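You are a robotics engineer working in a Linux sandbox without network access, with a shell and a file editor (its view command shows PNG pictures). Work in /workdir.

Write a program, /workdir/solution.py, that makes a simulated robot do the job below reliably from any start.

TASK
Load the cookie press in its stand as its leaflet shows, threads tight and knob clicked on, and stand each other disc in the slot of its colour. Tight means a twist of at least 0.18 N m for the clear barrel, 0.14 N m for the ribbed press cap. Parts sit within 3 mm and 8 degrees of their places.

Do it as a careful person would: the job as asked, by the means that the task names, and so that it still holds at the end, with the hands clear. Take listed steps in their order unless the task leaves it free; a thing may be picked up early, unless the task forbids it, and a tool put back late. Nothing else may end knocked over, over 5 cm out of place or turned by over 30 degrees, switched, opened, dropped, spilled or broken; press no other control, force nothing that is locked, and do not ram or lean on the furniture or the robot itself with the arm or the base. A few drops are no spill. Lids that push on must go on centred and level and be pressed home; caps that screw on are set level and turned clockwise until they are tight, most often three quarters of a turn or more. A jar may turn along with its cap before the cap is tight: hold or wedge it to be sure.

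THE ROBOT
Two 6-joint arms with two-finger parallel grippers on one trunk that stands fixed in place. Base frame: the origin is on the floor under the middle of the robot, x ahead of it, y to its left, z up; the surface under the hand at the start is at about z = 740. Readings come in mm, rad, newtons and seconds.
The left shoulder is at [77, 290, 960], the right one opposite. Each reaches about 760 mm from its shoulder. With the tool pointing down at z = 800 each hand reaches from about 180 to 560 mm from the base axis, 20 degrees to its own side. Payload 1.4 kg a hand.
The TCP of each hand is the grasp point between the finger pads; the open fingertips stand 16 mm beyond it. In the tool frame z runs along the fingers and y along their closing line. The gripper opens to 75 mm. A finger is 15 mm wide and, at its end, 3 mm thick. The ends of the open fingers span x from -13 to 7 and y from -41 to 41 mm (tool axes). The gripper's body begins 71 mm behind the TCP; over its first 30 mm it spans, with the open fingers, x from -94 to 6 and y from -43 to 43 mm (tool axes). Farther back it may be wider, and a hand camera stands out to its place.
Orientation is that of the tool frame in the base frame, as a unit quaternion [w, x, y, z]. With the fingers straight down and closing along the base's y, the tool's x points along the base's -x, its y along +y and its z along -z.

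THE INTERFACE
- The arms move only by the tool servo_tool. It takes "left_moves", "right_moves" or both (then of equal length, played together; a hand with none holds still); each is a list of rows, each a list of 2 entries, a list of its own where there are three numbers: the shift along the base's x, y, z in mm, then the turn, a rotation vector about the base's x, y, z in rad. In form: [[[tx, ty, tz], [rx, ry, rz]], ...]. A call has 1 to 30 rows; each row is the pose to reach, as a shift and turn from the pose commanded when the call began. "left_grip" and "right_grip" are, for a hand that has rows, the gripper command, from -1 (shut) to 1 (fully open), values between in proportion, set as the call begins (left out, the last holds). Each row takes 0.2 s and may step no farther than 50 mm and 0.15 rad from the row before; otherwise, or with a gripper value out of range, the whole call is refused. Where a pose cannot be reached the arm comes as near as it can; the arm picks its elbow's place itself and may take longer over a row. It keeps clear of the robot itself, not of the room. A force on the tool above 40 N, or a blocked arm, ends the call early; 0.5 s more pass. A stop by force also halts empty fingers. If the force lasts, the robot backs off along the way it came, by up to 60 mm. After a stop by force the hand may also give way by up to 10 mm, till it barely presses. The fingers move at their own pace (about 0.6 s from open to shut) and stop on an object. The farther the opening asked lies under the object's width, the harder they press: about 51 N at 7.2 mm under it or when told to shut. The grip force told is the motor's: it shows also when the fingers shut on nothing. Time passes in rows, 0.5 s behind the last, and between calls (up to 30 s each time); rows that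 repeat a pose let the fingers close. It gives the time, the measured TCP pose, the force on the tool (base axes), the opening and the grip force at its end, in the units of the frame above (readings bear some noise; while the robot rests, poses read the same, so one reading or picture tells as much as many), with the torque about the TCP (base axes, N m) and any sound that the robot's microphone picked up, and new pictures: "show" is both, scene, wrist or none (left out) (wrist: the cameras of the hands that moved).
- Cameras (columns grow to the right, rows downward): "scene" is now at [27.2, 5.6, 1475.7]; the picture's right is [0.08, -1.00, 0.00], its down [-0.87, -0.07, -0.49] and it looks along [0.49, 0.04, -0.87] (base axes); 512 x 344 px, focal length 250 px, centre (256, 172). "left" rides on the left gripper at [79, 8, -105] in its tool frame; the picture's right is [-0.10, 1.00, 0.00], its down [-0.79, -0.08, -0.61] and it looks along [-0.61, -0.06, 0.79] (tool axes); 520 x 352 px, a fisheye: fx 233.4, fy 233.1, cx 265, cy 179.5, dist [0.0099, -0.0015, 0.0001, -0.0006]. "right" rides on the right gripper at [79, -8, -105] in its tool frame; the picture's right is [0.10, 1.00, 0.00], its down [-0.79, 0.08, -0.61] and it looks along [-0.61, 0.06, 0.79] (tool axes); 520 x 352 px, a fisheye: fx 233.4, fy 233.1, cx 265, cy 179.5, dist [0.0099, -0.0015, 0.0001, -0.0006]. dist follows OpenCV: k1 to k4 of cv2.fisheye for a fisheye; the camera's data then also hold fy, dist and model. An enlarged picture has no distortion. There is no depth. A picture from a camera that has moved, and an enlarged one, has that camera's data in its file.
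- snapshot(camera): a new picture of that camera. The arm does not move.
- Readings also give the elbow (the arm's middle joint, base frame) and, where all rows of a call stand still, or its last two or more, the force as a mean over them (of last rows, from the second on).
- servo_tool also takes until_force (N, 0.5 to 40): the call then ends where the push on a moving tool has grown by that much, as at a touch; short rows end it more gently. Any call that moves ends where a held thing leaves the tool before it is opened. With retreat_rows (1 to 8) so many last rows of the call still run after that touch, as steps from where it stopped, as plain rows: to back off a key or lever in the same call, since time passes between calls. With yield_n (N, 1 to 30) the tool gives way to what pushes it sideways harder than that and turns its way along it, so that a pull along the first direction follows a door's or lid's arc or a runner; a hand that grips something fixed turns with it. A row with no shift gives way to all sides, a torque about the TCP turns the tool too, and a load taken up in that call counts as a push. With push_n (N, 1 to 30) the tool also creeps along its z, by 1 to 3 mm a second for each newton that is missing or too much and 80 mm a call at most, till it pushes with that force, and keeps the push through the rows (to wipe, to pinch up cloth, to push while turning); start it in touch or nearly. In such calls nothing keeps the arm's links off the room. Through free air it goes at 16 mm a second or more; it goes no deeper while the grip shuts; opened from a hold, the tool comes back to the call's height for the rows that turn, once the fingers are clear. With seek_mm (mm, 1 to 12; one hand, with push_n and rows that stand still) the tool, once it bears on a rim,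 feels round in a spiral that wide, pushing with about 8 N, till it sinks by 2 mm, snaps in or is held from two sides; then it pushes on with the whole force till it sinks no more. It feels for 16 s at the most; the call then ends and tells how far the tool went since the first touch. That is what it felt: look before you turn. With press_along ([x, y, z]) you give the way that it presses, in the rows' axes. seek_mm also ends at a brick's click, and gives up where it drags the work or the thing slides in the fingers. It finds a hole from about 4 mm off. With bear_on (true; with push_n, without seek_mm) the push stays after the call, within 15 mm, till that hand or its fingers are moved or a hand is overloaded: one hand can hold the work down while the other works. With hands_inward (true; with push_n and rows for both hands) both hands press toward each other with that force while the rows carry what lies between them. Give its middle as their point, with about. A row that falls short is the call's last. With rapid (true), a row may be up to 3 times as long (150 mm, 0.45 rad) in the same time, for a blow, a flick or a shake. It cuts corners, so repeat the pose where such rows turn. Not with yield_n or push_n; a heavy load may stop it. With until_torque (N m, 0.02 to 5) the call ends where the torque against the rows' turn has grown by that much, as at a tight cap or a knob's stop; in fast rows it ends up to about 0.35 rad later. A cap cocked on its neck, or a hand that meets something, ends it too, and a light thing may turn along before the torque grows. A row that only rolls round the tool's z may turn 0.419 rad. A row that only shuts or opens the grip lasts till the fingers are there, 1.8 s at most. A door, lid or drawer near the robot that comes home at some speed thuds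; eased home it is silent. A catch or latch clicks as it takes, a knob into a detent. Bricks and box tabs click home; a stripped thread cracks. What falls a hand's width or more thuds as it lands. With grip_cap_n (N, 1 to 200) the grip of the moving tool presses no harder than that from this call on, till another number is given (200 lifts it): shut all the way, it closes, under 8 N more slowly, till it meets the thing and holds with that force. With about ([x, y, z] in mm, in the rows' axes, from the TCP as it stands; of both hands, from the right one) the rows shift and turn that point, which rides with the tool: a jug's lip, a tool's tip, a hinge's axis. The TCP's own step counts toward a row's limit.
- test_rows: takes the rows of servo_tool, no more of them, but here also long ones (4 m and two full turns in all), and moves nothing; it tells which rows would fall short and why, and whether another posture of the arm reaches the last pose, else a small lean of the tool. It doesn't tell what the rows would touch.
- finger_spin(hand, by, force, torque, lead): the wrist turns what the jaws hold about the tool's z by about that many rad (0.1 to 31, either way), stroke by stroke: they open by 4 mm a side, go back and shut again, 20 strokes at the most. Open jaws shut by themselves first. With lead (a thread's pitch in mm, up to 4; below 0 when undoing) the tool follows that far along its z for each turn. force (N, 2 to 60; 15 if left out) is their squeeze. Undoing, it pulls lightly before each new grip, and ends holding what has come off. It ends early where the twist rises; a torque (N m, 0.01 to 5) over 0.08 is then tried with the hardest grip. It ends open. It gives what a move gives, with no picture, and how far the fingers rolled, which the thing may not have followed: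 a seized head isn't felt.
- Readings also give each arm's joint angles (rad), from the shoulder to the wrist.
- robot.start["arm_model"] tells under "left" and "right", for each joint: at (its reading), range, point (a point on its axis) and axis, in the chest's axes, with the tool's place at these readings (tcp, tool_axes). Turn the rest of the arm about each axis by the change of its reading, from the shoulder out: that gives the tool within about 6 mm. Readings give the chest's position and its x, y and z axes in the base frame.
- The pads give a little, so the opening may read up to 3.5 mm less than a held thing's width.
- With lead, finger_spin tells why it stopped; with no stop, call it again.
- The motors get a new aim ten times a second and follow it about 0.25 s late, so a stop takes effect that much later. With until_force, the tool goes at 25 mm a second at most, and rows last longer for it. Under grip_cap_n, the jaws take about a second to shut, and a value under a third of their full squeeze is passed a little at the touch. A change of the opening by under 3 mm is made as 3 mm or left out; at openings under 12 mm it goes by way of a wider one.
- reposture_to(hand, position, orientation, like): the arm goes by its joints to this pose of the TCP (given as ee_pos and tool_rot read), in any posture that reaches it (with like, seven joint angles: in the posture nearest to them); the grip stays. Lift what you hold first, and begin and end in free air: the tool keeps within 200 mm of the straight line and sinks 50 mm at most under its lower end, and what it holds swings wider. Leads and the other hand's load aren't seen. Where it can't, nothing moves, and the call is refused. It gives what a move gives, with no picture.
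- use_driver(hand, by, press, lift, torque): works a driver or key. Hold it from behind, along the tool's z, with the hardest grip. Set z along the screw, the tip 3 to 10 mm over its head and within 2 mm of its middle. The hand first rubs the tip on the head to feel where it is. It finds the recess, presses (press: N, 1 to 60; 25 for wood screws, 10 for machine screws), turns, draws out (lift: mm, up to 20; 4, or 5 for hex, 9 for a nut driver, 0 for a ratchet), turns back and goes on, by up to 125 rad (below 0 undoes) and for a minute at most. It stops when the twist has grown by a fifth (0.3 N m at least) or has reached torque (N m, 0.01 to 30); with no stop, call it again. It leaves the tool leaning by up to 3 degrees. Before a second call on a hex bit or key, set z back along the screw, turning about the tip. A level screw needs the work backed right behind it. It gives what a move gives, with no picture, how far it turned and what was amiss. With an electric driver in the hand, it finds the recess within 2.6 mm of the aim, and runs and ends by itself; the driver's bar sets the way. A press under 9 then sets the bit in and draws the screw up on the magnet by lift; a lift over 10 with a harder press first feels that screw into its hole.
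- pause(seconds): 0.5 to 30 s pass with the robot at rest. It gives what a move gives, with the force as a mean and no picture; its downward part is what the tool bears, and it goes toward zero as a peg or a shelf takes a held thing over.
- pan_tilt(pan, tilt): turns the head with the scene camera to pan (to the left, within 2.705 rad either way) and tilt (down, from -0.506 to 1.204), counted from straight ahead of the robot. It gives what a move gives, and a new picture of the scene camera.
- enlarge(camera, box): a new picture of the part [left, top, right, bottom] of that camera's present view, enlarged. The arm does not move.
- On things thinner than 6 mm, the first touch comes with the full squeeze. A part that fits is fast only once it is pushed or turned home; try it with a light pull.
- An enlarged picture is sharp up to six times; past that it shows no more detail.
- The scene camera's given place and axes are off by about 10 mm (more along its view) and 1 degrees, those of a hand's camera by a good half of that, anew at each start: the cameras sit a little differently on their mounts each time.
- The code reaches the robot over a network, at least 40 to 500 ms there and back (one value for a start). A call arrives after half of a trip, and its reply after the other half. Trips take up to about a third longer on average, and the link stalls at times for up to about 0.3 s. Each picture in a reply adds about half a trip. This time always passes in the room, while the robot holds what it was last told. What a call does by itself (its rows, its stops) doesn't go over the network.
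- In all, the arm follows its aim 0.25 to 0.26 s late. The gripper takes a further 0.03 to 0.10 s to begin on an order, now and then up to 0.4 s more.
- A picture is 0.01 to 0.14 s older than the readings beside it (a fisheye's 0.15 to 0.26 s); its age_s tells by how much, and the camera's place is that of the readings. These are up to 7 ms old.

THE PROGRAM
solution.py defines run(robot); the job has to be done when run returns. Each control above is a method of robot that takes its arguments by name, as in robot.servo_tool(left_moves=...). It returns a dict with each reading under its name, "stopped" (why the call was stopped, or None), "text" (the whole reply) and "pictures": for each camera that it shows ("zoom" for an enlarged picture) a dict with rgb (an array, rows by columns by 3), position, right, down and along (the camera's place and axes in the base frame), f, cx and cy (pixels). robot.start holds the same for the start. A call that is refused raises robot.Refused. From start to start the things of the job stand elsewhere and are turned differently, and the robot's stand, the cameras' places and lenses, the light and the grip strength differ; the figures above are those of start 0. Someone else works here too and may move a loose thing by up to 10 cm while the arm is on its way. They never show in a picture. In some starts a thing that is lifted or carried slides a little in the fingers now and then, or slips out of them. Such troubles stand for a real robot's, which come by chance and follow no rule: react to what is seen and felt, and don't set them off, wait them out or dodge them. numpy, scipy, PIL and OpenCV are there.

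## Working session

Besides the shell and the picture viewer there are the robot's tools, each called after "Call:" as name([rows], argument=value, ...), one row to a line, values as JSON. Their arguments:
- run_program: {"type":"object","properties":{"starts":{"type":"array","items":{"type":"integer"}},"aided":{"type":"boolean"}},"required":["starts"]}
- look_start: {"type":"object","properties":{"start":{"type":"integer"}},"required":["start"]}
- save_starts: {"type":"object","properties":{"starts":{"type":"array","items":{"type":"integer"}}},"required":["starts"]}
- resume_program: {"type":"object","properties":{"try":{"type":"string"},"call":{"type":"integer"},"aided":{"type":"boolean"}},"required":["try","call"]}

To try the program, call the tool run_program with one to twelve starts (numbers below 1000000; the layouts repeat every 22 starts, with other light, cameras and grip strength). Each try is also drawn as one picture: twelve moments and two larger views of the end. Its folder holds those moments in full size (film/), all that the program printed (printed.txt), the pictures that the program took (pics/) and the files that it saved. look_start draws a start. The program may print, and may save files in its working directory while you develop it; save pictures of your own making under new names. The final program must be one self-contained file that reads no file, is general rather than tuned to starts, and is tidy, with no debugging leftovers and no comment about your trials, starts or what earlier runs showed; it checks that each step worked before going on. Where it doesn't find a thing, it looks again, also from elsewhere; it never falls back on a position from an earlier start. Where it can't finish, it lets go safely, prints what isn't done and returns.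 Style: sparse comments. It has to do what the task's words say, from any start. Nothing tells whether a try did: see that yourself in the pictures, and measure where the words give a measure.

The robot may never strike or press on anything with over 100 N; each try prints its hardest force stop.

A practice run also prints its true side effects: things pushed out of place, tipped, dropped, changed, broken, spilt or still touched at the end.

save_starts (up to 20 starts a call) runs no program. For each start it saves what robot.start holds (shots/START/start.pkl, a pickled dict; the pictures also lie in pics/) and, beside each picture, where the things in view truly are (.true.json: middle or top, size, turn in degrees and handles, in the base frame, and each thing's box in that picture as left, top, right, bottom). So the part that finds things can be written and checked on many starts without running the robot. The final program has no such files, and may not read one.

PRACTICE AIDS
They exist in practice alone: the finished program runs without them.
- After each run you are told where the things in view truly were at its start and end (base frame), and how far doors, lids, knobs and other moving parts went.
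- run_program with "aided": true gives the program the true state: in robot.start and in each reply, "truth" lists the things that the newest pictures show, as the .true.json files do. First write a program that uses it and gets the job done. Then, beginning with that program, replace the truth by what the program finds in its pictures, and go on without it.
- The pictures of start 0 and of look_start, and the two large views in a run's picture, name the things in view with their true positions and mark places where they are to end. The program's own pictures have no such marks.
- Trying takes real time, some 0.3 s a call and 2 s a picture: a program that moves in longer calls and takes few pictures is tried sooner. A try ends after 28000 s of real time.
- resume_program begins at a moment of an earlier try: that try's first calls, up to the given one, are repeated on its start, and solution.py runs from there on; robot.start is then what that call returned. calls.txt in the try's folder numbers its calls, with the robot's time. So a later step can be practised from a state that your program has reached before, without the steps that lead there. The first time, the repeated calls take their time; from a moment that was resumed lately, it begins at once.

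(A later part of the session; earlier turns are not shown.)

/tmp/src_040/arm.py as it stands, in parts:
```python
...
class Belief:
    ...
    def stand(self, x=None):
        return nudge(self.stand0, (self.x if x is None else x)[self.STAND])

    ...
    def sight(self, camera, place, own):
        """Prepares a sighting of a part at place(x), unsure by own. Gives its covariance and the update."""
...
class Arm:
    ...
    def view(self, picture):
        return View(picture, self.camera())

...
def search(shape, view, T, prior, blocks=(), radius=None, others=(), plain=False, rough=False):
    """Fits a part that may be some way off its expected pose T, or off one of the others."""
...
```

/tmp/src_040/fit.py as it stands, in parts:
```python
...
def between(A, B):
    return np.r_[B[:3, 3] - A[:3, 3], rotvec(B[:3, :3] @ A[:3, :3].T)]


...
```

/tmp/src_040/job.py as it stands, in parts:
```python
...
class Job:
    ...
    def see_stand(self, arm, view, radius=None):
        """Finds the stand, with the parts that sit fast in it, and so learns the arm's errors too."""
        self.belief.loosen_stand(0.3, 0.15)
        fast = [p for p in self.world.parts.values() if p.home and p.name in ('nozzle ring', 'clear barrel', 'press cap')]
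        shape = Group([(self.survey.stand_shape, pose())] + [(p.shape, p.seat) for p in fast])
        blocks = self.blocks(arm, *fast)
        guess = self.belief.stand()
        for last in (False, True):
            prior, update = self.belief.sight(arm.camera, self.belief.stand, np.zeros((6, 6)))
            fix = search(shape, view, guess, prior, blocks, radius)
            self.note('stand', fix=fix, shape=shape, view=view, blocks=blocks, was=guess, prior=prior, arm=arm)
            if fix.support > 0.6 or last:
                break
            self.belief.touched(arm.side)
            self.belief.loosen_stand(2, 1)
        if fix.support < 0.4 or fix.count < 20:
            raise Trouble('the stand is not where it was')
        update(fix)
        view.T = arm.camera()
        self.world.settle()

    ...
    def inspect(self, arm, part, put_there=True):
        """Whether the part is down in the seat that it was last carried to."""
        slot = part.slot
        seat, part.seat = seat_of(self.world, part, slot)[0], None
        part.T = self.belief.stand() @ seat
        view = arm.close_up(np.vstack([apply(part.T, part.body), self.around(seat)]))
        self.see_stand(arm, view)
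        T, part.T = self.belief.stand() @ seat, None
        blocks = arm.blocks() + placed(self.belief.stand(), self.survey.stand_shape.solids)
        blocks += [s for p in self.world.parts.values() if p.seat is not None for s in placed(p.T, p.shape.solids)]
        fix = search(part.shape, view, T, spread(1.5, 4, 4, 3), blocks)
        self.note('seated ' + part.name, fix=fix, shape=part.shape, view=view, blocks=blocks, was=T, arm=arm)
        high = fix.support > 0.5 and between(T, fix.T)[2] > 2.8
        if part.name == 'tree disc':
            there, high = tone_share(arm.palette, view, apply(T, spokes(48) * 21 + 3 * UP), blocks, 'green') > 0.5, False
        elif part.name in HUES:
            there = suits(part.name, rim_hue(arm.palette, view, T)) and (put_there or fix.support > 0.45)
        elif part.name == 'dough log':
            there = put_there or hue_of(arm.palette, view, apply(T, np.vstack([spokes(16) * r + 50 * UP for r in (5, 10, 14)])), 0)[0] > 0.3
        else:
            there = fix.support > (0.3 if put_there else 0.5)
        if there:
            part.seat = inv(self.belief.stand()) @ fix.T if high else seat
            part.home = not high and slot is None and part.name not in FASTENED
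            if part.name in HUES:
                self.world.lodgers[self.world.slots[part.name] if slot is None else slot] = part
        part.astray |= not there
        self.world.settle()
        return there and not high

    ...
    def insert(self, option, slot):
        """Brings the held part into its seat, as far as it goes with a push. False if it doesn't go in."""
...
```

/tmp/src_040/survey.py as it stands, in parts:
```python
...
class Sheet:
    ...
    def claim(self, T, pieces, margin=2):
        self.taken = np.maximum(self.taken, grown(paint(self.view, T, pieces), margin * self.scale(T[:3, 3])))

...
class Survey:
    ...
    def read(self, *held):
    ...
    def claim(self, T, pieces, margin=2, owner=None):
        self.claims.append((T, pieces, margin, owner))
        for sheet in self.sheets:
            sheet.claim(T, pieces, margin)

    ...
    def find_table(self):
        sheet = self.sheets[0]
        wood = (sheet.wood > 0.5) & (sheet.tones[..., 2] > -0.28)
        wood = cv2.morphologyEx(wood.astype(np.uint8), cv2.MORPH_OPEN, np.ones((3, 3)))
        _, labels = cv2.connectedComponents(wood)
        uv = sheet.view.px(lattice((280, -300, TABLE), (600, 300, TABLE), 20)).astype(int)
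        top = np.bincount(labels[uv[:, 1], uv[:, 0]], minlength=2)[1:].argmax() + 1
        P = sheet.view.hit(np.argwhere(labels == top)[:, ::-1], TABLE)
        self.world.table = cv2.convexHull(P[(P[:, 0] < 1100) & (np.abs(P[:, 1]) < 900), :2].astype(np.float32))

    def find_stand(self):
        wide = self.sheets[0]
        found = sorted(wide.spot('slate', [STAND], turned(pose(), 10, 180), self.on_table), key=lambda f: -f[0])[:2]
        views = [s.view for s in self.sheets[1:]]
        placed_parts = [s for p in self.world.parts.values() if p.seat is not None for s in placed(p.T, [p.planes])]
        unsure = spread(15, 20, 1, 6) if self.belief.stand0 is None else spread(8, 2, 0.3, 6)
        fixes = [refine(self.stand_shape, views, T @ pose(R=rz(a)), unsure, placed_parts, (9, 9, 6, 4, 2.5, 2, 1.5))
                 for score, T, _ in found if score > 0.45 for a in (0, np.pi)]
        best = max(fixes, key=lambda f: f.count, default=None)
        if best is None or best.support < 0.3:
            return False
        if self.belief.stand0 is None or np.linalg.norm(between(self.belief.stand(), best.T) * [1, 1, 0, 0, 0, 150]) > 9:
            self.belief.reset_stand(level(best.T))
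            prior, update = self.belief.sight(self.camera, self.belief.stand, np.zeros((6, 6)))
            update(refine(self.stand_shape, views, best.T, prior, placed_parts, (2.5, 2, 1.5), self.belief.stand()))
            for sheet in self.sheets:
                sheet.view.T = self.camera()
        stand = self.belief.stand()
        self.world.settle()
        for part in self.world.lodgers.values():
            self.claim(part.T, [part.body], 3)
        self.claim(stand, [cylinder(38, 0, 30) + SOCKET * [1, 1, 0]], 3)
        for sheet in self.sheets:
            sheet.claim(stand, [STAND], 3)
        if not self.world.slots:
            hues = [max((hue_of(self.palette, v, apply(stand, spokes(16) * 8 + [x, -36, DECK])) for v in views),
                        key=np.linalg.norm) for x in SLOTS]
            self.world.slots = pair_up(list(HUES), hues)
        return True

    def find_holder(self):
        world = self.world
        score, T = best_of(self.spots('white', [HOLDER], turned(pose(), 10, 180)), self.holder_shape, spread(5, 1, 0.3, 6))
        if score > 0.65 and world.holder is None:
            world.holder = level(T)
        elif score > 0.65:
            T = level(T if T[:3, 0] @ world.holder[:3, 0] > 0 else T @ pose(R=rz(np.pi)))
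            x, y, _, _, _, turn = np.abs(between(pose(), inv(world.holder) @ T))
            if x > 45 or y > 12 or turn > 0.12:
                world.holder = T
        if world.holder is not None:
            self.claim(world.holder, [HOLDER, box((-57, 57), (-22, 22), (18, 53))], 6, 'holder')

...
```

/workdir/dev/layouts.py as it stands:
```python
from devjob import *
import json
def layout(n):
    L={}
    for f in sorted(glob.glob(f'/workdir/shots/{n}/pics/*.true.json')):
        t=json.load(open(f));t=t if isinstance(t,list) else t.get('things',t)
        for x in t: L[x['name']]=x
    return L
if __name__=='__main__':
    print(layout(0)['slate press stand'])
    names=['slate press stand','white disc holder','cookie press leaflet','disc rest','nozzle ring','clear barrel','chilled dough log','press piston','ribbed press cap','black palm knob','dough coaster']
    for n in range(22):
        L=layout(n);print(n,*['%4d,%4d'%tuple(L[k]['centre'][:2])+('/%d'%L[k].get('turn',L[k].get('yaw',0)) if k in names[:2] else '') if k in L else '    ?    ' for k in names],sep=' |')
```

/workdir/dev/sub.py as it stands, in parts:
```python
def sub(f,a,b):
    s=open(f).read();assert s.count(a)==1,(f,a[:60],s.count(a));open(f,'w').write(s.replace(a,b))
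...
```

```bash
cd /workdir && pkill -f dev/synth.py; . dev/env; grep -c " ok " /tmp/synth1.txt; grep -v " ok " /tmp/synth1.txt | head -3; grep -n -B3 -A1 "TROUBLE" runs/041_start113/notes.txt | cut -c1-200 | head -70; echo; sed -n 1,45p runs/041_start115/notes.txt | cut -c1-200
```

```text
84
48- 71   123 at grasp [1.0 -0.5 0.2|0.1 -0.3 -0.1]
49- 72   126 gripped 2.50 16.10 [1.4 -0.3 0.6|0.2 -0.4 -0.0]
50- 76   132 INJECT drop heart disc 0.08 [555.8, 87.2, 858.3]
51: 76   132 TROUBLE injected
52- 83   141 survey {'clear barrel': [528, 273, 764, 90], 'dough log': [486, -219, 765, 0], 'piston': [340, 93, 779, 0], 'press cap': [314, -21, 748, 0], 'palm knob': [379, -168, 754, 0], 'heart disc'
--
123-214   398 down [2.9 1.4 2.3|0.5 -0.8 -0.1] [0.4, 1.2, 3.6] []
124-217   401 stand sup 0.39/55 [0.2 0.4 1.2|0.1 -0.1 -0.0]
125-217   401 stand sup 0.39/55 [0.2 0.4 1.2|0.2 -0.1 -0.0]
126:217   401 TROUBLE the stand is not where it was
127-223   410 survey {'dough log': False, 'piston': [340, 94, 779, 0], 'press cap': [317, -21, 748, 0], 'palm knob': [379, -167, 754, 0], 'heart disc': [408, 377, 760, 0]}
--
135-231   429 at grasp [0.5 -0.6 0.3|-0.2 -0.1 0.1]
136-232   431 gripped 10.80 28.80 [1.5 0.6 0.4|-0.2 -0.1 0.4]
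137-236   438 INJECT drop piston 0.17 [376.0, 92.2, 908.2]
138:236   438 TROUBLE injected
139-247   447 survey {'piston': [293, 102, 754, 101], 'press cap': [314, -20, 748, 0], 'palm knob': [379, -168, 754, 0], 'heart disc': [408, 377, 760, 0]}
--
159-276   543 held piston sup 0.76/79 [2.0 -1.0 0.5|-1.4 -2.2 0.0]
160-276   543 stand sup 0.54/72 [1.8 0.5 -0.7|0.0 -0.0 0.3]
161-276   543 stand sup 0.31/42 [1.6 3.1 -0.1|0.1 -0.1 0.4]
162:276   543 TROUBLE the stand is not where it was
163-282   551 survey {'piston': False, 'press cap': [317, -21, 748, 0], 'palm knob': [379, -168, 754, 0], 'heart disc': [408, 377, 760, 0]}
--
205-341   693 at grasp [1.0 -0.3 1.2|-0.1 0.0 0.0]
206-342   695 gripped 36.70 34.20 [1.2 -0.6 1.3|-0.2 -0.1 0.0]
207-346   702 INJECT drop palm knob 0.17 [403.3, -118.5, 879.3]
208:346   702 TROUBLE injected
209-354   712 survey {'palm knob': [379, -165, 754, 0], 'heart disc': [409, 377, 760, 0]}
--
281-468   915 == save heart disc
282-470   924 leaning 0.82 0.50 2
283-470   924 heart disc sup 0.82/79 [0.1 1.6 -1.5|0.0 0.2 0.0]
284:470   924 TROUBLE no way to take the heart disc to its place
285-476   935 survey {'heart disc': [409, 377, 760, 0]}
286-476   935 == save heart disc
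287-478   942 leaning 0.80 0.49 2
288-478   942 heart disc sup 0.80/77 [0.6 1.9 -0.7|0.0 0.1 0.0]
289:478   942 TROUBLE no way to take the heart disc to its place
290-484   952 survey {'heart disc': [409, 377, 760, 0]}
291-484   952 == save heart disc
292-486   960 leaning 0.78 0.49 2
293-486   960 heart disc sup 0.78/75 [0.3 1.6 -0.9|-0.0 0.1 0.0]
294:486   960 TROUBLE no way to take the heart disc to its place
295-492   970 survey {'heart disc': [409, 377, 760, 0]}
296-492   970 == save heart disc
297-494   978 leaning 0.82 0.52 2
298-494   978 heart disc sup 0.82/79 [0.6 1.9 -0.4|0.0 0.1 0.0]
299:494   978 TROUBLE no way to take the heart disc to its place
300-500   988 survey {'heart disc': [409, 377, 760, 0]}
301-500   988 == save heart disc
302-502   995 leaning 0.79 0.48 2
303-502   995 heart disc sup 0.79/76 [0.3 1.7 -0.5|0.0 0.1 0.0]
304:502   995 TROUBLE no way to take the heart disc to its place
305-508  1006 survey {'heart disc': [409, 377, 760, 0]}
306-508  1006 == save heart disc
307-510  1013 leaning 0.84 0.52 2
308-510  1013 heart disc sup 0.84/81 [0.4 1.7 -0.6|0.0 0.1 0.0]
309:510  1013 TROUBLE no way to take the heart disc to its place
310-510  1013 CRASH Trouble('no way to take the heart disc to its place')

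  9    11 survey {'nozzle ring': [274, 141, 750, 0], 'tree disc': [264, 231, 760, 0], 'clear barrel': [548, 147, 764, 90], 'dough log': [425, -284, 765, 0], 'piston': [246, -210, 779, 0], 'press cap':
 11    19 stand sup 0.85/244 [4.9 -37.5 0.3|-3.0 -0.9 0.9]
 13    22 stand sup 0.76/205 [0.9 -2.8 0.0|-0.4 -0.2 -0.1]
 16    31 stand sup 0.90/245 [10.1 -6.2 -3.9|-0.8 -0.3 -0.4]
 18    35 stand sup 0.94/272 [-0.7 -0.1 -0.5|-0.3 0.2 -0.1]
 18    35 == save nozzle ring
 18    35 plan nozzle ring left above 0 0.02 0.03 None None
 21    48 nozzle ring sup 0.81/142 [-3.6 -3.1 -0.8|-0.2 -0.8 -0.1]
 24    52 at grasp [-0.7 0.2 0.8|0.1 0.2 -0.2]
 25    54 gripped 56.10 20.70 [-0.4 0.3 0.8|0.2 0.2 -0.2]
 29    63 INJECT drop nozzle ring 0.81 [368.0, 52.7, 826.1]
 29    63 TROUBLE injected
 32    66 stand sup 0.63/33 [-2.5 1.2 0.4|0.2 0.1 -0.0]
 32    66 seated nozzle ring sup 0.22/28 [-1.2 0.3 -2.0|-0.7 -1.0 0.0]
 37    72 survey {'nozzle ring': [362, 61, 772, 0], 'tree disc': [263, 222, 760, 0], 'clear barrel': [548, 139, 764, 90], 'dough log': [427, -293, 765, 0], 'piston': [247, -220, 779, 0], 'press cap': 
 37    72 == save nozzle ring
 39    81 leaning 0.60 0.58 3
 39    81 nozzle ring sup 0.75/133 [-3.6 -0.5 6.1|-0.1 -0.4 -0.1]
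 39    81 plan nozzle ring right above 8 0.05 0.06 None None
 42    93 leaning 0.41 0.42 1
 42    93 nozzle ring sup 0.78/131 [-1.2 1.4 7.1|0.2 0.2 -0.2]
 48   100 at grasp [0.1 -1.1 -1.3|-0.1 0.4 -0.2]
 49   102 gripped 56.10 22.20 [0.6 -1.2 -1.3|-0.1 0.4 -0.1]
 52   105 held nozzle ring sup 0.79/120 [-0.0 -0.2 1.0|0.0 -0.1 0.3]
 52   105 stand sup 0.62/44 [-3.2 -0.3 -1.8|-0.2 0.0 0.0]
 54   108 held nozzle ring sup 0.76/115 [-0.1 -0.2 0.3|-0.1 0.1 0.0]
 54   108 stand sup 0.80/41 [-0.3 0.1 -0.3|-0.1 -0.0 -0.0]
 59   114 poised [0.2 0.4 2.2|0.3 -0.2 0.0]
 60   115 dipped [-2.1 -2.0 -2.5|-0.4 0.4 0.0] [-2.8, -3.9, 2.9]
 61   117 down [-1.9 -1.8 5.4|-0.3 0.4 0.0] [-2.1, -1.8, 6.3] []
 62   118 pressed [-1.9 -1.9 5.0|-0.3 0.4 0.0] [0.5, 0.6, 7.8] []
 66   122 stand sup 0.98/49 [0.0 1.0 -0.7|0.1 0.1 -0.0]
 66   122 seated nozzle ring sup 0.33/55 [-0.1 0.8 5.0|-3.1 1.4 1.5]
 66   122 == save nozzle ring
 66   122 == save tree disc
 66   122 plan tree disc left above 0 0.08 0.10 None None
 69   133 tree disc sup 0.75/72 [-4.1 -1.7 -1.2|-0.0 -0.1 0.0]
 72   136 tree disc sup 0.83/80 [0.0 -0.0 0.3|-0.0 -0.2 0.0]
 73   138 at grasp [-0.2 -0.3 -0.1|0.0 0.3 0.0]
 74   140 gripped 46.20 14.40 [0.7 -0.8 -0.3|-0.1 0.0 0.0]
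 77   143 held tree disc sup 0.79/59 [-0.4 0.2 0.1|0.1 -0.2 0.0]
 77   143 stand sup 0.46/69 [-2.1 1.2 -1.8|0.2 0.0 0.0]
 77   143 stand sup 0.47/70 [-2.1 1.2 -1.8|0.2 -0.1 0.0]
 79   146 held tree disc sup 0.81/61 [-0.1 -0.1 -0.0|-0.1 0.1 -0.0]
 79   146 stand sup 0.49/65 [0.8 -1.2 -0.4|-0.1 -0.2 -0.0]
```

```bash
cd /workdir && cat src/plan.py; grep -n "class Belief" -A75 src/arm.py
```

```text
from survey import *

# for each part of the press: the height of its seat above the deck, and how far above that it first meets a rim
STACK = {'nozzle ring': (0.0, 8.0), 'tree disc': (6.5, 14.5), 'clear barrel': (9.5, 11.5), 'dough log': (9.5, 95.0),
         'piston': (59.5, 45.0), 'press cap': (93.5, 33.0), 'palm knob': (126.5, 11.0)}
# parts that are let go above their seat, as the fingers can't follow them in
SHORT = {'tree disc': 14.6, 'dough log': 58.5}
TWIST = {'clear barrel': 0.18, 'press cap': 0.14}
FASTENED = (*TWIST, 'palm knob')
PITCH = 3.0
TIPS = box((-6, 5), (-20, 20), (15.6,))


def seat_of(world, part, slot=None):
    """A part's place in the stand's frame, and how far above it the part first meets a rim."""
    if part.name in HUES:
        return standing(SLOTS[world.slots[part.name] if slot is None else slot], 32), 14.0
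    height, entry = STACK[part.name]
    return pose(SOCKET + height * UP), entry


def rise_over(part, T, tool):
    """How far to lift the tool so that its fingertips are well above the part at T."""
    return apply(T, part.body)[:, 2].max() + 26 - apply(tool, (0, 0, 15.6))[2]


class Option:
    def __init__(self, cost, arm, grip, like):
        self.cost, self.arm, self.grip, self.like = cost, arm, grip, like


def options_at(arms, part, T, points, grips, rise=None, drawback=lambda arm, grip, tool: 0):
    """For each arm and grip, the best way to have the part in hand at T."""
    table = {}
    for arm in arms:
        for grip in grips:
            best = Option(np.inf, arm, grip, None)
            for like in part.likes:
                tool = T @ like @ grip.G
                cost = pose_cost(arm, tool, opening_for(grip), points, rise or rise_over(part, T, tool), best.cost)
                if cost < best.cost:
                    cost += drawback(arm, grip, tool)
                if cost < best.cost:
                    best = Option(cost, arm, grip, like)
            if best.like is not None:
                best.cost += grip.cost
                table[arm, grip] = best
    return table


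def take_options(world, arms, part, points):
    def drawback(arm, grip, tool):
        corners = apply(tool, hand_hull(int(opening_for(grip)), arm.side).corners)
        too_low = apply(tool, TIPS)[:, 2].min() < apply(part.T, part.body)[:, 2].min() - 2 and not world.on_rest(part)
        if too_low or part.astray and (corners[:, 2] < world.ground(corners) - 3).any():
            return np.inf
        blind = world.loose(part) and unseen(arm, lifted(tool, rise_over(part, part.T, tool)), part, screens)
        return 4 * blind**2 + 4 * grip.failures

    screens = world.screens(part)
    return options_at(arms, part, part.T, points, part.grips, drawback=drawback)


def stroke_range(arm, part, grip, T, points):
    """The turns in degrees, either way from the part's pose T, that the hand can make with it."""
    ends = []
    for way in (1, -1):
        angle = 0
        while abs(angle) < 100 and pose_cost(arm, swivelled(T, T[:3, 3], [angle + 10 * way])[0] @ grip.G,
                                             opening_for(grip), points, 0) < 4.5:
            angle += 10 * way
        ends.append(angle)
    return ends


def seat_options(world, arms, part, slot=None):
    seat, entry = seat_of(world, part, slot)
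    short = SHORT.get(part.name, 0)
    T, points = pose((short + 11) * UP) @ world.belief.stand() @ seat, world.obstacles(part)
    table = options_at(arms, part, T, points, [g for g in part.grips if g.kind == 'above' or part.name not in FASTENED], entry - short + 8)
    for o in table.values():
        if part.name in TWIST:
            o.cost += (70 / max(np.ptp(stroke_range(o.arm, part, o.grip, T @ o.like, points)), 10))**2
        if part.name in FASTENED:
            o.cost += (o.grip.tilt / 40)**4
    return table


def free_spots(world, arms, part, radius):
    """A few open places on the table: one for both arms, and one nearer to each."""
    points = world.obstacles(part)
    grid = np.array([p for p in lattice((260, -420, TABLE), (600, 420, TABLE), 20)
                     if cv2.pointPolygonTest(world.table, tuple(p[:2]), True) > 55])
    room = cKDTree(points[:, :2]).query(grid[:, :2])[0] - radius
    crowding = (np.maximum(55 - room, 0) / 18)**2 + 1e3 * (room < 14)
    far = [((np.linalg.norm((grid - SH[a.side])[:, :2], axis=1) - 400) / 90)**2 for a in arms]
    spots = []
    for cost in (np.maximum(*far), np.maximum(*far), *far):
        cost = cost + crowding + sum(1e3 * (np.linalg.norm(grid - s, axis=1) < 70) for s in spots)
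        if cost.min() < 1e3:
            spots.append(grid[cost.argmin()])
    return spots


class Move:
    """One carry: to the part's seat, or to a stop on the way, which is a pose on the table or a slot of the stand."""

    def __init__(self, here, there, extra=0.0, spot=None, slot=None):
        costs = {k: here[k].cost + there[k].cost for k in here if k in there}
        best = min(costs, key=costs.get, default=None)
        self.cost, self.take, self.leave = costs.get(best, np.inf) + extra, here.get(best), there.get(best)
        self.spot, self.slot = spot, slot


def cheapest(moves):
    return min(moves, key=lambda m: m.cost, default=Move({}, {}))


def other_slots(world, part):
    """The free slots in which a disc may wait: not its own, nor the one that is needed to clear its own."""
    k = world.slots[part.name]
    while world.lodgers.get(k, part) is not part:
        k = world.slots[world.lodgers[k].name]
    return [j for j in range(4) if j not in world.lodgers and j != k]


def stops_for(world, arms, part, points, any_way):
    """Places to leave a part at on its way, each with its options there and what stopping there costs."""
    stops, rests = [], [pose()]
    if part.name in HUES:
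        owners = {world.slots[name]: world.parts[name] for name in HUES}
        stops = [(seat_options(world, arms, part, k), dict(slot=k, extra=3.5 + 3 * (owners[k].seat is not None)))
                 for k in other_slots(world, part)]
        rests = rests if any_way and part.astray else []
    elif any_way and (part.astray or part.name == 'clear barrel'):
        rests += [part.resting(lean, yaw) for lean in part.rests if 80 < lean < 110 for yaw in range(0, 360, 30)]
        rests += [part.flip] if 180 in part.rests or part.name == 'clear barrel' else []
    places = [free_spots(world, arms, part, part.radius + extra) for extra in (0, 30)]
    spots = [pose(p) @ rest for rest in rests for p in places[int(abs(rest[2, 2]) < 0.5)]]
    if part.name in HUES and (part.astray or not stops) and world.rest is not None and not any(map(world.on_rest, world.parts.values())):
        spots.append(lifted(world.rest, 18))
    return stops + [(options_at(arms, part, T, points, part.grips), dict(spot=T, extra=3.5)) for T in spots]


def plan_move(world, arms, part, here=None, aside=False):
    """The next carry of a part. Aside, it is to a stop in any case; a doubtful barrel is laid where it can be seen."""
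    points = world.obstacles(part)
    here = here or take_options(world, arms, part, points)
    if part.doubtful():
        lying = cheapest(Move(here, stop, **kind) for stop, kind in stops_for(world, arms, part, points, True)
                         if abs(kind['spot'][2, 2]) < 0.5)
        if lying.cost < 30:
            return lying
    there = seat_options(world, arms, part)
    best = cheapest([] if aside else [Move(here, there)])
    for any_way, bearable in ((False, 5), (True, 1e3)):
        if best.cost > bearable:
            stops = stops_for(world, arms, part, points, any_way)
            onward = [Move(stop, there).cost + kind['extra'] for stop, kind in stops]
            hops = np.array([[Move(stop, other).cost + kind['extra'] for other, _ in stops] for stop, kind in stops])
            for _ in stops[:3]:
                onward = np.minimum(onward, (hops + onward).min(1))
            best = cheapest([best] + [Move(here, stop, **dict(kind, extra=c)) for (stop, kind), c in zip(stops, onward)])
    return best


def hindrance(world, arms, part):
    """How much the finished press will stand in the way of taking this spare disc."""
    press = [world.parts[name] for name in STACK]
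    tower = [apply(world.belief.stand() @ seat_of(world, p)[0], p.points) for p in press]
    points = world.obstacles(part, *press)
    free, later = (min((o.cost for o in options_at(arms, part, part.T, P, part.grips[:1]).values()), default=99)
                   for P in (points, np.vstack([points] + tower)))
    return later - free


def in_the_way(world, arms, part):
    """The loose parts that had better go before the hand goes for this one."""
    def cost(gone):
        options = options_at(arms, part, part.T, world.obstacles(part, *gone), part.grips).values()
        return min((o.cost for o in options), default=99) + 2.5 * len(gone)

    distance = {p: np.linalg.norm(p.centre() - part.centre()) for p in world.parts.values()
                if p is not part and p.T is not None and p.seat is None}
    gone = [p for p in sorted(distance, key=distance.get) if distance[p] < 280] if cost([]) > 5 else []
    for p in gone[::-1]:
        gone = min([q for q in gone if q is not p], gone, key=cost)
    return min([], gone, key=cost)
50:class Belief:
51-    """Kalman filter over the errors of both arms and of the head camera, and over the stand's place."""
52-    ARM = {'left': 0, 'right': 18}
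53-    HEAD, STAND = slice(36, 42), slice(42, 48)
54-
55-    def __init__(self):
56-        arm = np.r_[np.radians([1.2, 0.8, 1.2, 2.5, 2.5, 2.5]), PLAY, 1, 1, 1, np.radians([0.4] * 3)]
57-        self.x = np.zeros(48)
58-        self.P = np.diag(np.r_[arm, arm, 10, 10, 14, np.radians([1.2] * 3), np.zeros(6)]**2)
59-        self.stand0 = None
60-
61-    def stand(self, x=None):
62-        return nudge(self.stand0, (self.x if x is None else x)[self.STAND])
63-
64-    def reset_stand(self, T):
65-        self.stand0 = T
66-        self.x[self.STAND] = 0
67-        self.P[self.STAND] = self.P[:, self.STAND] = 0
68-        self.P[self.STAND, self.STAND] = spread(30, 0.5, 0.05, 10)
69-
70-    def loosen_stand(self, mm, degrees):
71-        self.P[self.STAND, self.STAND] += spread(mm, 0, 0, degrees)
72-
73-    def travelled(self, side, dq):
74-        """Play in the joints is forgotten as they move."""
75-        i = self.ARM[side] + np.arange(6, 12)
76-        keep = np.exp(-np.abs(dq) / PLAY_SPAN)
77-        self.x[i] *= keep
78-        self.P[i] *= keep[:, None]
79-        self.P[:, i] *= keep
80-        self.P[i, i] += (1 - keep**2) * PLAY**2
81-
82-    def touched(self, side):
83-        """A contact may push the joints through their play."""
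84-        i = self.ARM[side] + np.arange(6, 12)
85-        self.P[i, i] += JOLT**2
86-
87-    def sight(self, camera, place, own):
88-        """Prepares a sighting of a part at place(x), unsure by own. Gives its covariance and the update."""
89-        x0 = np.r_[self.x, np.zeros(6)]
90-        P = np.zeros((54, 54))
91-        P[:48, :48], P[48:, 48:] = self.P, own
92-        now = camera(x0)
93-
94-        def linear(x):
95-            def seen(y):
96-                return now @ inv(camera(y)) @ nudge(place(y), y[48:])
97-            T = seen(x)
98-            return T, np.array([between(T, seen(x + d)) for d in 1e-4 * np.eye(54)]).T * 1e4
99-
100-        H0 = linear(x0)[1]
101-        ray = np.r_[(place(x0) - now)[:3, 3], 0, 0, 0]
102-        floor = spread(0.1, 0.1, 0.08, 0.05) + np.outer(ray, ray) * (1.5e-5 * np.linalg.norm(ray))**2
103-        S0 = H0 @ P @ H0.T + floor
104-
105-        def update(fix):
106-            x = x0
107-            for _ in range(3):
108-                T, H = linear(x)
109-                S = H @ P @ H.T + floor
110-                K = P @ H.T @ np.linalg.inv(S)
111-                x = x0 + K @ (between(T, fix.T) + H @ (x - x0))
112-            gained = np.linalg.inv(fix.cov) - np.linalg.inv(S0)
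113-            after = P - K @ (S - np.linalg.inv(np.linalg.inv(S) + gained)) @ K.T
114-            self.x, self.P = x[:48], (after + after.T)[:48, :48] / 2
115-            return nudge(place(x), x[48:])
116-        return S0, update
117-
118-
119-class Arm:
120-    """One arm, moved and read in true coordinates."""
121-
122-    def __init__(self, robot, side, belief):
123-        self.robot, self.side, self.belief = robot, side, belief
124-        self.sign = 1 if side == 'left' else -1
125-        self.aside = np.array([self.sign * 1.2, -0.25, 0.3, -0.12, 0, 0])
```

```bash
cd /workdir && . dev/env; cat > /tmp/q2.py <<'E'
import glob,re,numpy as np
rows={}
for f in sorted(glob.glob('/workdir/runs/0[234]*/notes.txt')):
    if int(f.split('/')[-2][:3])<24: continue
    L=open(f).read().split('\n');last={}
    for l in L:
        w=l.split()
        if len(w)<4: continue
        if w[2]=='plan': last={}
        if w[2] in('dipped','down','pressed') and w[3].startswith('['):
            v=[float(x) for x in re.findall(r'-?\d+\.\d+',l)];last[w[2]]=v
        if w[2]=='seated':
            name=' '.join(w[3:w.index('sup')]);name='disc' if 'disc' in name and 'tree' not in name else name
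            v=[float(x) for x in re.findall(r'-?\d+\.\d+',l)]
            if 'down' in last: rows.setdefault(name,[]).append((f.split('/')[-2],w[0],last['dipped'][2],last['down'][2],last.get('pressed',[0,0,np.nan])[2],v[0],v[3],np.hypot(v[4],v[5])))
            last={}
for k,r in rows.items():
    a=np.array([x[2:] for x in r]);print(k,len(r),'dip,down,pressed,sup,z,tilt')
    for p in (0,5,50,95,100): print('  ',p,np.nanpercentile(a,p,axis=0).round(2))
    if k in('nozzle ring','disc','piston'):
        for x in sorted(r,key=lambda x:-x[4])[:5]: print('     ',x[:2],np.round(x[2:],2))
E
python3 /tmp/q2.py 2>/dev/null
```

```text
nozzle ring 88 dip,down,pressed,sup,z,tilt
   0 [-8.4  -0.7  -1.1   0.33 -1.1   0.  ]
   5 [-7.83 -0.3  -0.9   0.76 -0.9   0.  ]
   50 [-5.9   0.8   0.1   0.91 -0.5   0.2 ]
   95 [-2.54  2.76  1.72  0.97 -0.1   0.59]
   100 [-2.3   5.4   5.    0.99  5.    3.4 ]
      ('041_start115', '66') [-2.5   5.4   5.    0.33  5.    3.4 ]
      ('036_start92', '52') [-4.9   2.9   2.9   0.95 -1.1   0.28]
      ('024_start20', '40') [-5.1   2.8   2.4   0.97 -0.6   0.  ]
      ('025_start41', '61') [-2.9   2.7   2.2   0.96 -0.5   0.  ]
      ('036_start88', '123') [-4.3   2.7   1.9   0.9  -0.7   0.22]
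disc 351 dip,down,pressed,sup,z,tilt
   0 [-13.9   -2.2   -3.4    0.42  -3.     0.  ]
   5 [-10.    -1.15  -2.4    0.62  -1.7    0.  ]
   50 [-7.    0.   -0.8   0.81 -0.5   0.2 ]
   95 [-3.    2.45  2.    1.    0.85  1.06]
   100 [-2.3   9.7   9.4   1.    1.8   3.36]
      ('025_start37', '369') [-3.9   9.7   9.4   0.89  0.6   3.1 ]
      ('024_start12', '362') [-3.8  6.4  6.2  0.9 -0.1  1.2]
      ('032_start72', '401') [-6.5   7.4   6.2   0.91 -0.7   0.4 ]
      ('024_start4', '408') [-6.8   6.5   6.    0.75 -0.5   0.3 ]
      ('041_start117', '474') [-4.5   6.5   5.5   0.91 -1.3   2.  ]
clear barrel 85 dip,down,pressed,sup,z,tilt
   0 [-7.3   2.7   2.    0.17 -7.2   0.1 ]
   5 [-6.9   4.3   3.8   0.49 -1.58  0.2 ]
   50 [-6.1   5.    4.6   0.66 -0.8   0.45]
   95 [-3.6   6.98  5.98  0.76  0.16  0.8 ]
   100 [-2.2   9.1   8.6   0.8  10.3   7.34]
dough log 80 dip,down,pressed,sup,z,tilt
   0 [-14.5  -2.    nan   0.1  -2.3   0.1]
   5 [-12.8   -1.      nan   0.19  -1.     0.1 ]
   50 [-9.1   0.45   nan  0.48  0.2   0.7 ]
   95 [-4.4   2.81   nan  0.64  1.11  4.27]
   100 [-2.5   3.3    nan  0.68  1.8   9.47]
piston 77 dip,down,pressed,sup,z,tilt
   0 [-14.8   -1.    -2.     0.57  -1.7    0.  ]
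   5 [-11.4   -0.7   -1.62   0.6   -1.16   0.  ]
   50 [-8.4   0.2  -0.5   0.69  0.    0.32]
   95 [-5.7   2.2   0.42  0.76  1.4   0.89]
   100 [-2.4   3.4   0.9   0.81  2.1   1.56]
      ('041_start120', '252') [-7.9   2.4   0.9   0.67  0.9   0.28]
      ('034_start35', '199') [-11.2    0.4    0.6    0.72  -0.2    0.5 ]
      ('027_start67', '269') [-11.3    1.2    0.5    0.74   0.7    0.1 ]
      ('027_start68', '230') [-7.4   1.6   0.5   0.71  0.9   0.36]
      ('037_start88', '328') [-5.3   2.2   0.4   0.72  1.9   0.1 ]
press cap 79 dip,down,pressed,sup,z,tilt
   0 [-13.8    3.6    2.9    0.66  -1.4    0.  ]
   5 [-12.73   3.9    3.39   0.72  -1.2    0.  ]
   50 [-9.4   4.8   4.4   0.83 -0.8   0.22]
   95 [-6.53  9.25  9.21  0.89 -0.29  0.54]
   100 [-4.1  10.1   9.8   0.93 -0.2   0.78]
palm knob 75 dip,down,pressed,sup,z,tilt
   0 [-10.9  -0.1  -0.9   0.1  -2.1   0. ]
   5 [-10.1    0.47  -0.7    0.76  -0.03   0.  ]
   50 [-9.1   1.7   0.2   0.86  0.7   0.2 ]
   95 [-3.88  2.63  1.2   0.94  1.4   0.36]
   100 [-2.5   3.    2.    0.97  1.6   0.58]
```

```bash
cd /workdir && . dev/env; cat > /tmp/q3.py <<'E'
import glob,re,numpy as np
R=[];B=[]
for f in sorted(glob.glob('/workdir/runs/0[234]*/notes.txt')):
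    if int(f.split('/')[-2][:3])<27: continue
    L=open(f).read().split('\n')
    for i,l in enumerate(L):
        w=l.split()
        if len(w)>4 and w[2]=='stand':
            s,c=w[4].split('/');v=[float(x) for x in re.findall(r'-?\d+\.\d+',l)][1:]
            R.append((float(s),int(c),f.split('/')[-2],w[0],v,L[i+1].split()[2:5]))
        if len(w)>4 and w[2]=='seated':
            v=[float(x) for x in re.findall(r'-?\d+\.\d+',l)]
            if v[3]>2.5 : B.append((f.split('/')[-2],l,L[i+1][:70]))
print(len(R),np.percentile([r[0] for r in R],[0,.1,1,5,50]))
for r in sorted(R)[:32]: print(r)
for b in B: print(b)
E
python3 /tmp/q3.py; grep -n "def search" -A32 src/fit.py
```

```text
2894 [0.07    0.29395 0.4393  0.56    0.74   ]
(0.07, 5, '036_start88', '31', [1.7, 0.3, 0.2, 0.1, -0.1, -0.2], ['TROUBLE', 'the', 'stand'])
(0.09, 6, '036_start88', '31', [-0.4, -0.3, 0.1, -0.0, 0.0, -0.0], ['stand', 'sup', '0.07/5'])
(0.16, 6, '037_start70', '235', [1.1, -1.5, 1.1, -0.1, -0.2, -0.1], ['TROUBLE', 'the', 'stand'])
(0.31, 42, '041_start113', '276', [1.6, 3.1, -0.1, 0.1, -0.1, 0.4], ['TROUBLE', 'the', 'stand'])
(0.31, 60, '041_start115', '103', [0.2, 1.8, 0.8, -0.1, -0.1, 0.1], ['TROUBLE', 'the', 'stand'])
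(0.31, 61, '041_start115', '135', [0.0, 1.0, 1.2, -0.0, -0.2, -0.0], ['TROUBLE', 'the', 'stand'])
(0.32, 63, '041_start115', '135', [-0.1, 0.9, 1.3, 0.0, -0.1, -0.0], ['stand', 'sup', '0.31/61'])
(0.32, 65, '032_start72', '375', [6.6, -1.2, 0.5, -0.1, -0.7, -0.6], ['stand', 'sup', '0.50/106'])
(0.33, 23, '041_start117', '461', [-0.1, -0.3, -0.3, -0.0, -0.0, -0.1], ['stand', 'sup', '0.70/49'])
(0.33, 64, '041_start115', '103', [-0.1, 1.5, 1.1, 0.1, -0.1, 0.1], ['stand', 'sup', '0.31/60'])
(0.33, 64, '041_start115', '125', [0.7, 2.4, 0.1, 0.1, -0.0, -0.0], ['TROUBLE', 'the', 'stand'])
(0.33, 65, '041_start115', '114', [1.3, 2.7, 0.3, 0.1, -0.2, -0.0], ['TROUBLE', 'the', 'stand'])
(0.33, 65, '041_start115', '114', [1.3, 2.7, 0.3, 0.1, -0.2, 0.0], ['stand', 'sup', '0.33/65'])
(0.33, 65, '041_start115', '125', [0.7, 2.3, 0.1, 0.2, -0.1, -0.0], ['stand', 'sup', '0.33/64'])
(0.34, 66, '041_start115', '146', [0.1, 2.6, 0.2, 0.2, -0.0, -0.1], ['stand', 'sup', '0.34/66'])
(0.34, 66, '041_start115', '146', [0.2, 2.7, 0.2, 0.1, -0.0, -0.1], ['TROUBLE', 'the', 'stand'])
(0.35, 11, '037_start70', '235', [-1.4, 0.3, -1.1, 0.0, 0.2, 0.0], ['stand', 'sup', '0.16/6'])
(0.36, 22, '032_start72', '387', [-2.6, -0.8, -1.4, -0.1, 0.3, 0.1], ['stand', 'sup', '0.68/42'])
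(0.37, 24, '038_start109', '30', [0.2, 0.4, 0.2, 0.1, -0.0, 0.0], ['stand', 'sup', '1.00/64'])
(0.38, 68, '041_start115', '93', [-0.5, 0.1, 1.1, 0.0, -0.1, 0.0], ['TROUBLE', 'the', 'stand'])
(0.38, 68, '041_start115', '93', [-0.5, 0.1, 1.2, -0.0, -0.0, 0.0], ['stand', 'sup', '0.38/68'])
(0.39, 55, '041_start113', '217', [0.2, 0.4, 1.2, 0.1, -0.1, -0.0], ['stand', 'sup', '0.39/55'])
(0.39, 55, '041_start113', '217', [0.2, 0.4, 1.2, 0.2, -0.1, -0.0], ['TROUBLE', 'the', 'stand'])
(0.41, 50, '041_start120', '240', [0.1, 0.5, 0.1, 0.1, 0.0, 0.1], ['stand', 'sup', '0.66/82'])
(0.41, 57, '034_start76', '203', [-0.5, 0.8, 0.6, 0.1, -0.0, 0.1], ['stand', 'sup', '0.46/63'])
(0.42, 94, '041_start115', '132', [0.8, 0.4, -0.4, 0.2, 0.0, -0.1], ['seated', 'tree', 'disc'])
(0.42, 95, '041_start115', '100', [1.6, -1.3, -0.5, 0.1, -0.0, 0.1], ['seated', 'tree', 'disc'])
(0.43, 95, '041_start115', '132', [0.8, 0.4, -0.4, 0.1, -0.0, -0.1], ['stand', 'sup', '0.42/94'])
(0.43, 96, '041_start115', '100', [1.6, -1.4, -0.4, 0.1, -0.0, 0.1], ['stand', 'sup', '0.42/95'])
(0.44, 50, '041_start120', '252', [0.2, 2.4, 1.3, 0.3, -0.1, 0.1], ['stand', 'sup', '0.44/50'])
(0.44, 50, '041_start120', '252', [0.3, 2.4, 1.3, 0.3, -0.1, 0.1], ['seated', 'piston', 'sup'])
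(0.46, 39, '038_start102', '306', [1.6, -2.1, 0.1, -0.2, -0.3, -0.1], ['stand', 'sup', '0.68/58'])
('027_start67', ' 73   111 seated tree disc sup 0.62/48 [-0.2 0.3 13.1|0.6 2.2 0.0]', ' 73   111 == save tree disc')
('027_start67', '183   327 seated clear barrel sup 0.44/83 [0.3 0.3 10.3|0.1 0.8 -0.0]', '183   327 == save clear barrel')
('027_start70', ' 52   103 seated nozzle ring sup 0.19/15 [0.0 0.7 5.8|-3.1 0.1 0.3]', ' 57   109 stand sup 0.80/64 [-0.9 0.7 0.4|0.1 -0.2 0.2]')
('027_start70', ' 82   158 seated nozzle ring sup 0.21/16 [0.1 0.2 5.1|-0.9 -0.7 0.4]', ' 87   165 stand sup 0.79/64 [-0.6 0.2 -0.0|0.1 0.0 0.1]')
('027_start70', '108   210 seated nozzle ring sup 0.17/13 [0.2 0.6 6.0|-2.6 -0.9 0.0]', '113   216 stand sup 0.86/70 [-0.5 0.5 0.1|0.1 -0.0 0.1]')
('027_start70', '138   266 seated nozzle ring sup 0.16/12 [0.1 0.4 6.2|-1.6 -0.2 0.5]', '143   272 stand sup 0.85/69 [-0.7 0.1 -0.2|0.0 -0.0 0.1]')
('027_start70', '143   272 seated nozzle ring sup 0.14/18 [-0.9 0.7 7.3|-5.0 -3.2 0.1]', '146   272 TROUBLE the nozzle ring is not in sight')
('027_start70', '166   319 seated nozzle ring sup 0.21/16 [0.1 0.6 6.1|-2.6 -0.9 0.2]', '171   325 stand sup 0.85/69 [-0.4 0.4 0.1|0.1 0.0 0.1]')
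('027_start73', '367   706 seated heart disc sup 0.21/7 [-0.0 -0.7 4.2|1.4 0.1 0.1]', '372   717 stand sup 0.71/68 [0.1 -0.2 -0.0|0.0 0.0 -0.0]')
('027_start73', '387   744 seated heart disc sup 0.09/6 [-0.1 0.8 4.1|-2.5 -0.1 0.1]', '392   744 TROUBLE the heart disc is not in sight')
('027_start73', '421   800 seated heart disc sup 0.21/7 [0.1 -0.7 4.1|1.4 0.1 0.1]', '427   811 stand sup 0.77/74 [1.4 0.6 0.4|0.0 -0.1 0.2]')
('027_start73', '442   840 seated heart disc sup 0.12/8 [-0.4 0.8 4.0|-2.1 -0.1 -0.1]', '447   840 TROUBLE the heart disc is not in sight')
('027_start73', '458   866 seated heart disc sup 0.21/7 [0.1 -0.7 4.2|1.4 0.1 0.1]', '463   877 stand sup 0.76/74 [0.1 -0.2 -0.4|-0.0 0.1 0.1]')
('027_start73', '478   907 seated heart disc sup 0.09/6 [0.5 0.7 4.4|-1.6 -0.1 -0.1]', '483   907 TROUBLE the heart disc is not in sight')
('027_start73', '494   932 seated heart disc sup 0.18/6 [-0.2 -0.8 4.2|1.4 0.1 -0.0]', '499   943 stand sup 0.77/75 [0.3 -0.3 -0.2|-0.0 0.0 0.1]')
('027_start73', '514   972 seated heart disc sup 0.10/7 [-0.0 0.8 4.2|-2.2 -0.1 -0.4]', '519   972 TROUBLE the heart disc is not in sight')
('027_start75', '207   375 seated piston sup 0.17/17 [0.0 -0.6 2.8|0.3 0.3 -0.0]', '215   400 stand sup 0.77/265 [0.4 0.1 1.5|0.6 -0.2 -0.1]')
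('034_start23', ' 74   109 seated tree disc sup 0.64/49 [-0.4 0.2 13.3|0.5 2.3 0.0]', ' 74   109 == save tree disc')
('034_start45', ' 74   108 seated tree disc sup 0.60/46 [-0.2 0.3 13.1|0.5 2.1 0.0]', ' 74   108 == save tree disc')
('034_start64', ' 66   103 seated tree disc sup 0.64/34 [0.3 -0.1 11.4|-0.6 -0.7 0.0]', ' 66   103 == save tree disc')
('036_start86', ' 74   115 seated tree disc sup 0.54/29 [0.6 0.1 11.5|-0.7 -0.2 0.0]', ' 74   115 == save tree disc')
('037_start95', '300   639 seated piston sup 0.26/36 [0.7 0.3 3.4|1.4 4.3 0.0]', "308   645 survey {'piston': False, 'press cap': [427, -169, 748, 0], '")
('038_start108', ' 76   112 seated tree disc sup 0.34/20 [0.7 0.2 11.9|-0.1 0.3 0.0]', ' 76   112 == save tree disc')
('038_start111', ' 69   129 seated tree disc sup 0.61/46 [-0.5 0.0 13.1|0.6 2.2 0.0]', ' 69   129 == save tree disc')
('041_start115', ' 66   122 seated nozzle ring sup 0.33/55 [-0.1 0.8 5.0|-3.1 1.4 1.5]', ' 66   122 == save nozzle ring')
('041_start118', '293   571 seated palm knob sup 0.00/0 [6.2 1.0 11.8|0.0 0.0 0.0]', '300   597 stand sup 0.73/312 [-1.7 0.7 -1.7|0.1 0.2 -0.1]')
('041_start118', '316   650 seated palm knob sup 0.33/26 [-0.7 -0.3 4.1|1.8 -0.7 -0.0]', '321   650 == save palm knob')
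('041_start118', '346   764 seated palm knob sup 0.28/22 [-1.1 -0.5 5.2|1.4 -3.1 0.0]', '351   764 == save palm knob')
('041_start118', '365   844 seated palm knob sup 0.28/21 [0.4 0.0 4.2|1.6 1.1 0.0]', '370   844 == save palm knob')
```

```bash
cd /workdir && . dev/env; python3 - <<'E'
import sys;sys.path.insert(0,'dev')
from sub import sub
sub('src/survey.py','''        top = np.bincount(labels[uv[:, 1], uv[:, 0]], minlength=2)[1:].argmax() + 1
        P = sheet.view.hit(np.argwhere(labels == top)[:, ::-1], TABLE)
''','''        hits = np.bincount(labels[uv[:, 1], uv[:, 0]], minlength=labels.max() + 1)
        P = sheet.view.hit(np.argwhere((hits[labels] > 4) & (labels > 0))[:, ::-1], TABLE)
''')
sub('src/survey.py','''        for part in self.world.lodgers.values():
            self.claim(part.T, [part.body], 3)
''','''        for part in self.world.parts.values():
            if part.seat is not None:
                self.claim(part.T, [part.body], 3, part.name)
''')
sub('src/survey.py','''            if x > 45 or y > 12 or turn > 0.12:
''','''            if (x > 45 or y > 12 or turn > 0.12) and (np.hypot(x, y) < 120 or score > 0.85):
''')
sub('src/job.py','''        guess = self.belief.stand()
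        for last in (False, True):
            prior, update = self.belief.sight(arm.camera, self.belief.stand, np.zeros((6, 6)))
            fix = search(shape, view, guess, prior, blocks, radius)
''','''        guess, others = self.belief.stand(), []
        for last in (False, True):
            prior, update = self.belief.sight(arm.camera, self.belief.stand, np.zeros((6, 6)))
            fix = search(shape, view, guess, prior, blocks, radius, others)
            others = [fix.T]
''')
sub('src/job.py','''        high = fix.support > 0.5 and between(T, fix.T)[2] > 2.8
''','''        high = fix.support > (0.3 if part.name == 'nozzle ring' else 0.5) and between(T, fix.T)[2] > 2.8
''')
E
grep -n "def search" -A32 src/*.py | cut -d- -f3- | head -50; for d in runs/0[234]*; do if [ -f $d/notes.txt ] && ! grep -q INJECT $d/notes.txt; then n=$(grep -c "TROUBLE.*\(left\|slip\|leaves\|lost\)" $d/notes.txt); [ $n -gt 0 ] && echo $d && grep -B4 "TROUBLE.*\(left\|slip\|leaves\|lost\)" $d/notes.txt | grep "TROUBLE\|gripped" | cut -c1-110; fi; done; ls runs | cut -c1-3 | uniq -c | tail -22 | tr '\n' ' '
```

```text
src/arm.py:340:def search(shape, view, T, prior, blocks=(), radius=None, others=(), plain=False, rough=False):
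    """Fits a part that may be some way off its expected pose T, or off one of the others."""
    radius = radius or float(np.clip(3 * np.sqrt(np.linalg.eigvalsh(prior[:3, :3])[-1]), 7, 60))
    ray = view.rays([view.w / 2, view.h / 2])
    deep = np.sqrt(ray @ prior[:3, :3] @ ray)
    starts = sorted((s for S in (T, *others) for k in ((0, -1.3, 1.3) if deep > 1.5 else (0,))
                     for s in slide(shape, view, pose(k * deep * ray) @ S, radius, blocks, 2, plain)), key=lambda s: -s[0])
    reaches = [r for r in (6, 4, 2.5) if r < radius / 3] + ([3, 2.5] if rough else [1.8, 1.8, 1.2, 0.8, 0.5, 0.5])
    fixes = [refine(shape, [view], S, prior, blocks, reaches, T, plain)
             for score, S in starts[:4] if score > 0.7 * starts[0][0]]
    return max(fixes, key=lambda f: f.count, default=Fix(T, prior, 0.0, 0, 9.0))


def swivelled(T, about, degrees):
    return [pose(about, rz(np.radians(a))) @ pose(-about) @ T for a in degrees]
runs/024_start11
115   165 gripped 45.90 34.30 [0.1 0.7 0.8|-0.1 -0.1 -0.0]
117   170 TROUBLE stopped in row 6 (left hand): the held thing left the tool; the commanded pose is now the me
runs/025_start23
370   620 TROUBLE stopped in row 4 (left hand): the arm was blocked; the commanded pose is now the measured on
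384   643 gripped 36.50 36.10 [0.7 -0.7 1.9|0.0 -0.1 -0.1]
387   648 TROUBLE stopped in row 4 (left hand): the arm was blocked; the commanded pose is now the measured on
403   673 gripped 36.50 36.10 [-0.4 -0.6 -0.6|-0.2 0.1 -0.1]
407   680 TROUBLE stopped in row 4 (left hand): the arm was blocked; the commanded pose is now the measured on
runs/025_start35
107   184 gripped 46.00 36.20 [-1.9 0.4 0.8|0.2 0.7 0.0]
109   188 TROUBLE stopped in row 6 (left hand): the held thing left the tool; the commanded pose is now the me
runs/025_start37
199   342 gripped 37.40 7.10 [0.7 0.4 -0.3|0.3 -0.1 0.3]
200   345 TROUBLE stopped in row 4 (right hand): the held thing left the tool; the commanded pose is now the m
runs/025_start41
242   523 gripped 37.40 7.80 [0.9 0.2 0.6|0.2 -0.0 -0.1]
244   527 TROUBLE stopped in row 9 (right hand): the held thing left the tool; the commanded pose is now the m
runs/031_start67
616  1064 gripped 45.40 9.40 [0.6 -0.1 1.9|-0.7 -0.2 0.4]
617  1066 TROUBLE stopped in row 3 (right hand): the held thing left the tool; the commanded pose is now the m
runs/038_start107
117   241 gripped 46.40 35.20 [0.8 -0.9 -0.2|-0.3 -0.3 0.1]
119   246 TROUBLE stopped in row 5 (left hand): the held thing left the tool; the commanded pose is now the me
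181   378 gripped 45.90 35.20 [-1.9 0.8 -0.0|0.7 0.4 0.0]
183   382 TROUBLE stopped in row 5 (right hand): the held thing left the tool; the commanded pose is now the m
328   671 gripped 56.50 36.00 [-0.2 -0.1 1.0|0.1 0.1 -0.1]
329   674 TROUBLE stopped in row 4 (right hand): the held thing left the tool; the commanded pose is now the m
      1 020       1 021       6 022       1 023      12 024      12 025       6 026      10 027       2 028       1 029       1 030       1 031       1 032       1 033      12 034       1 035      12 036      12 037      12 038       1 039       1 040      10 041 
```

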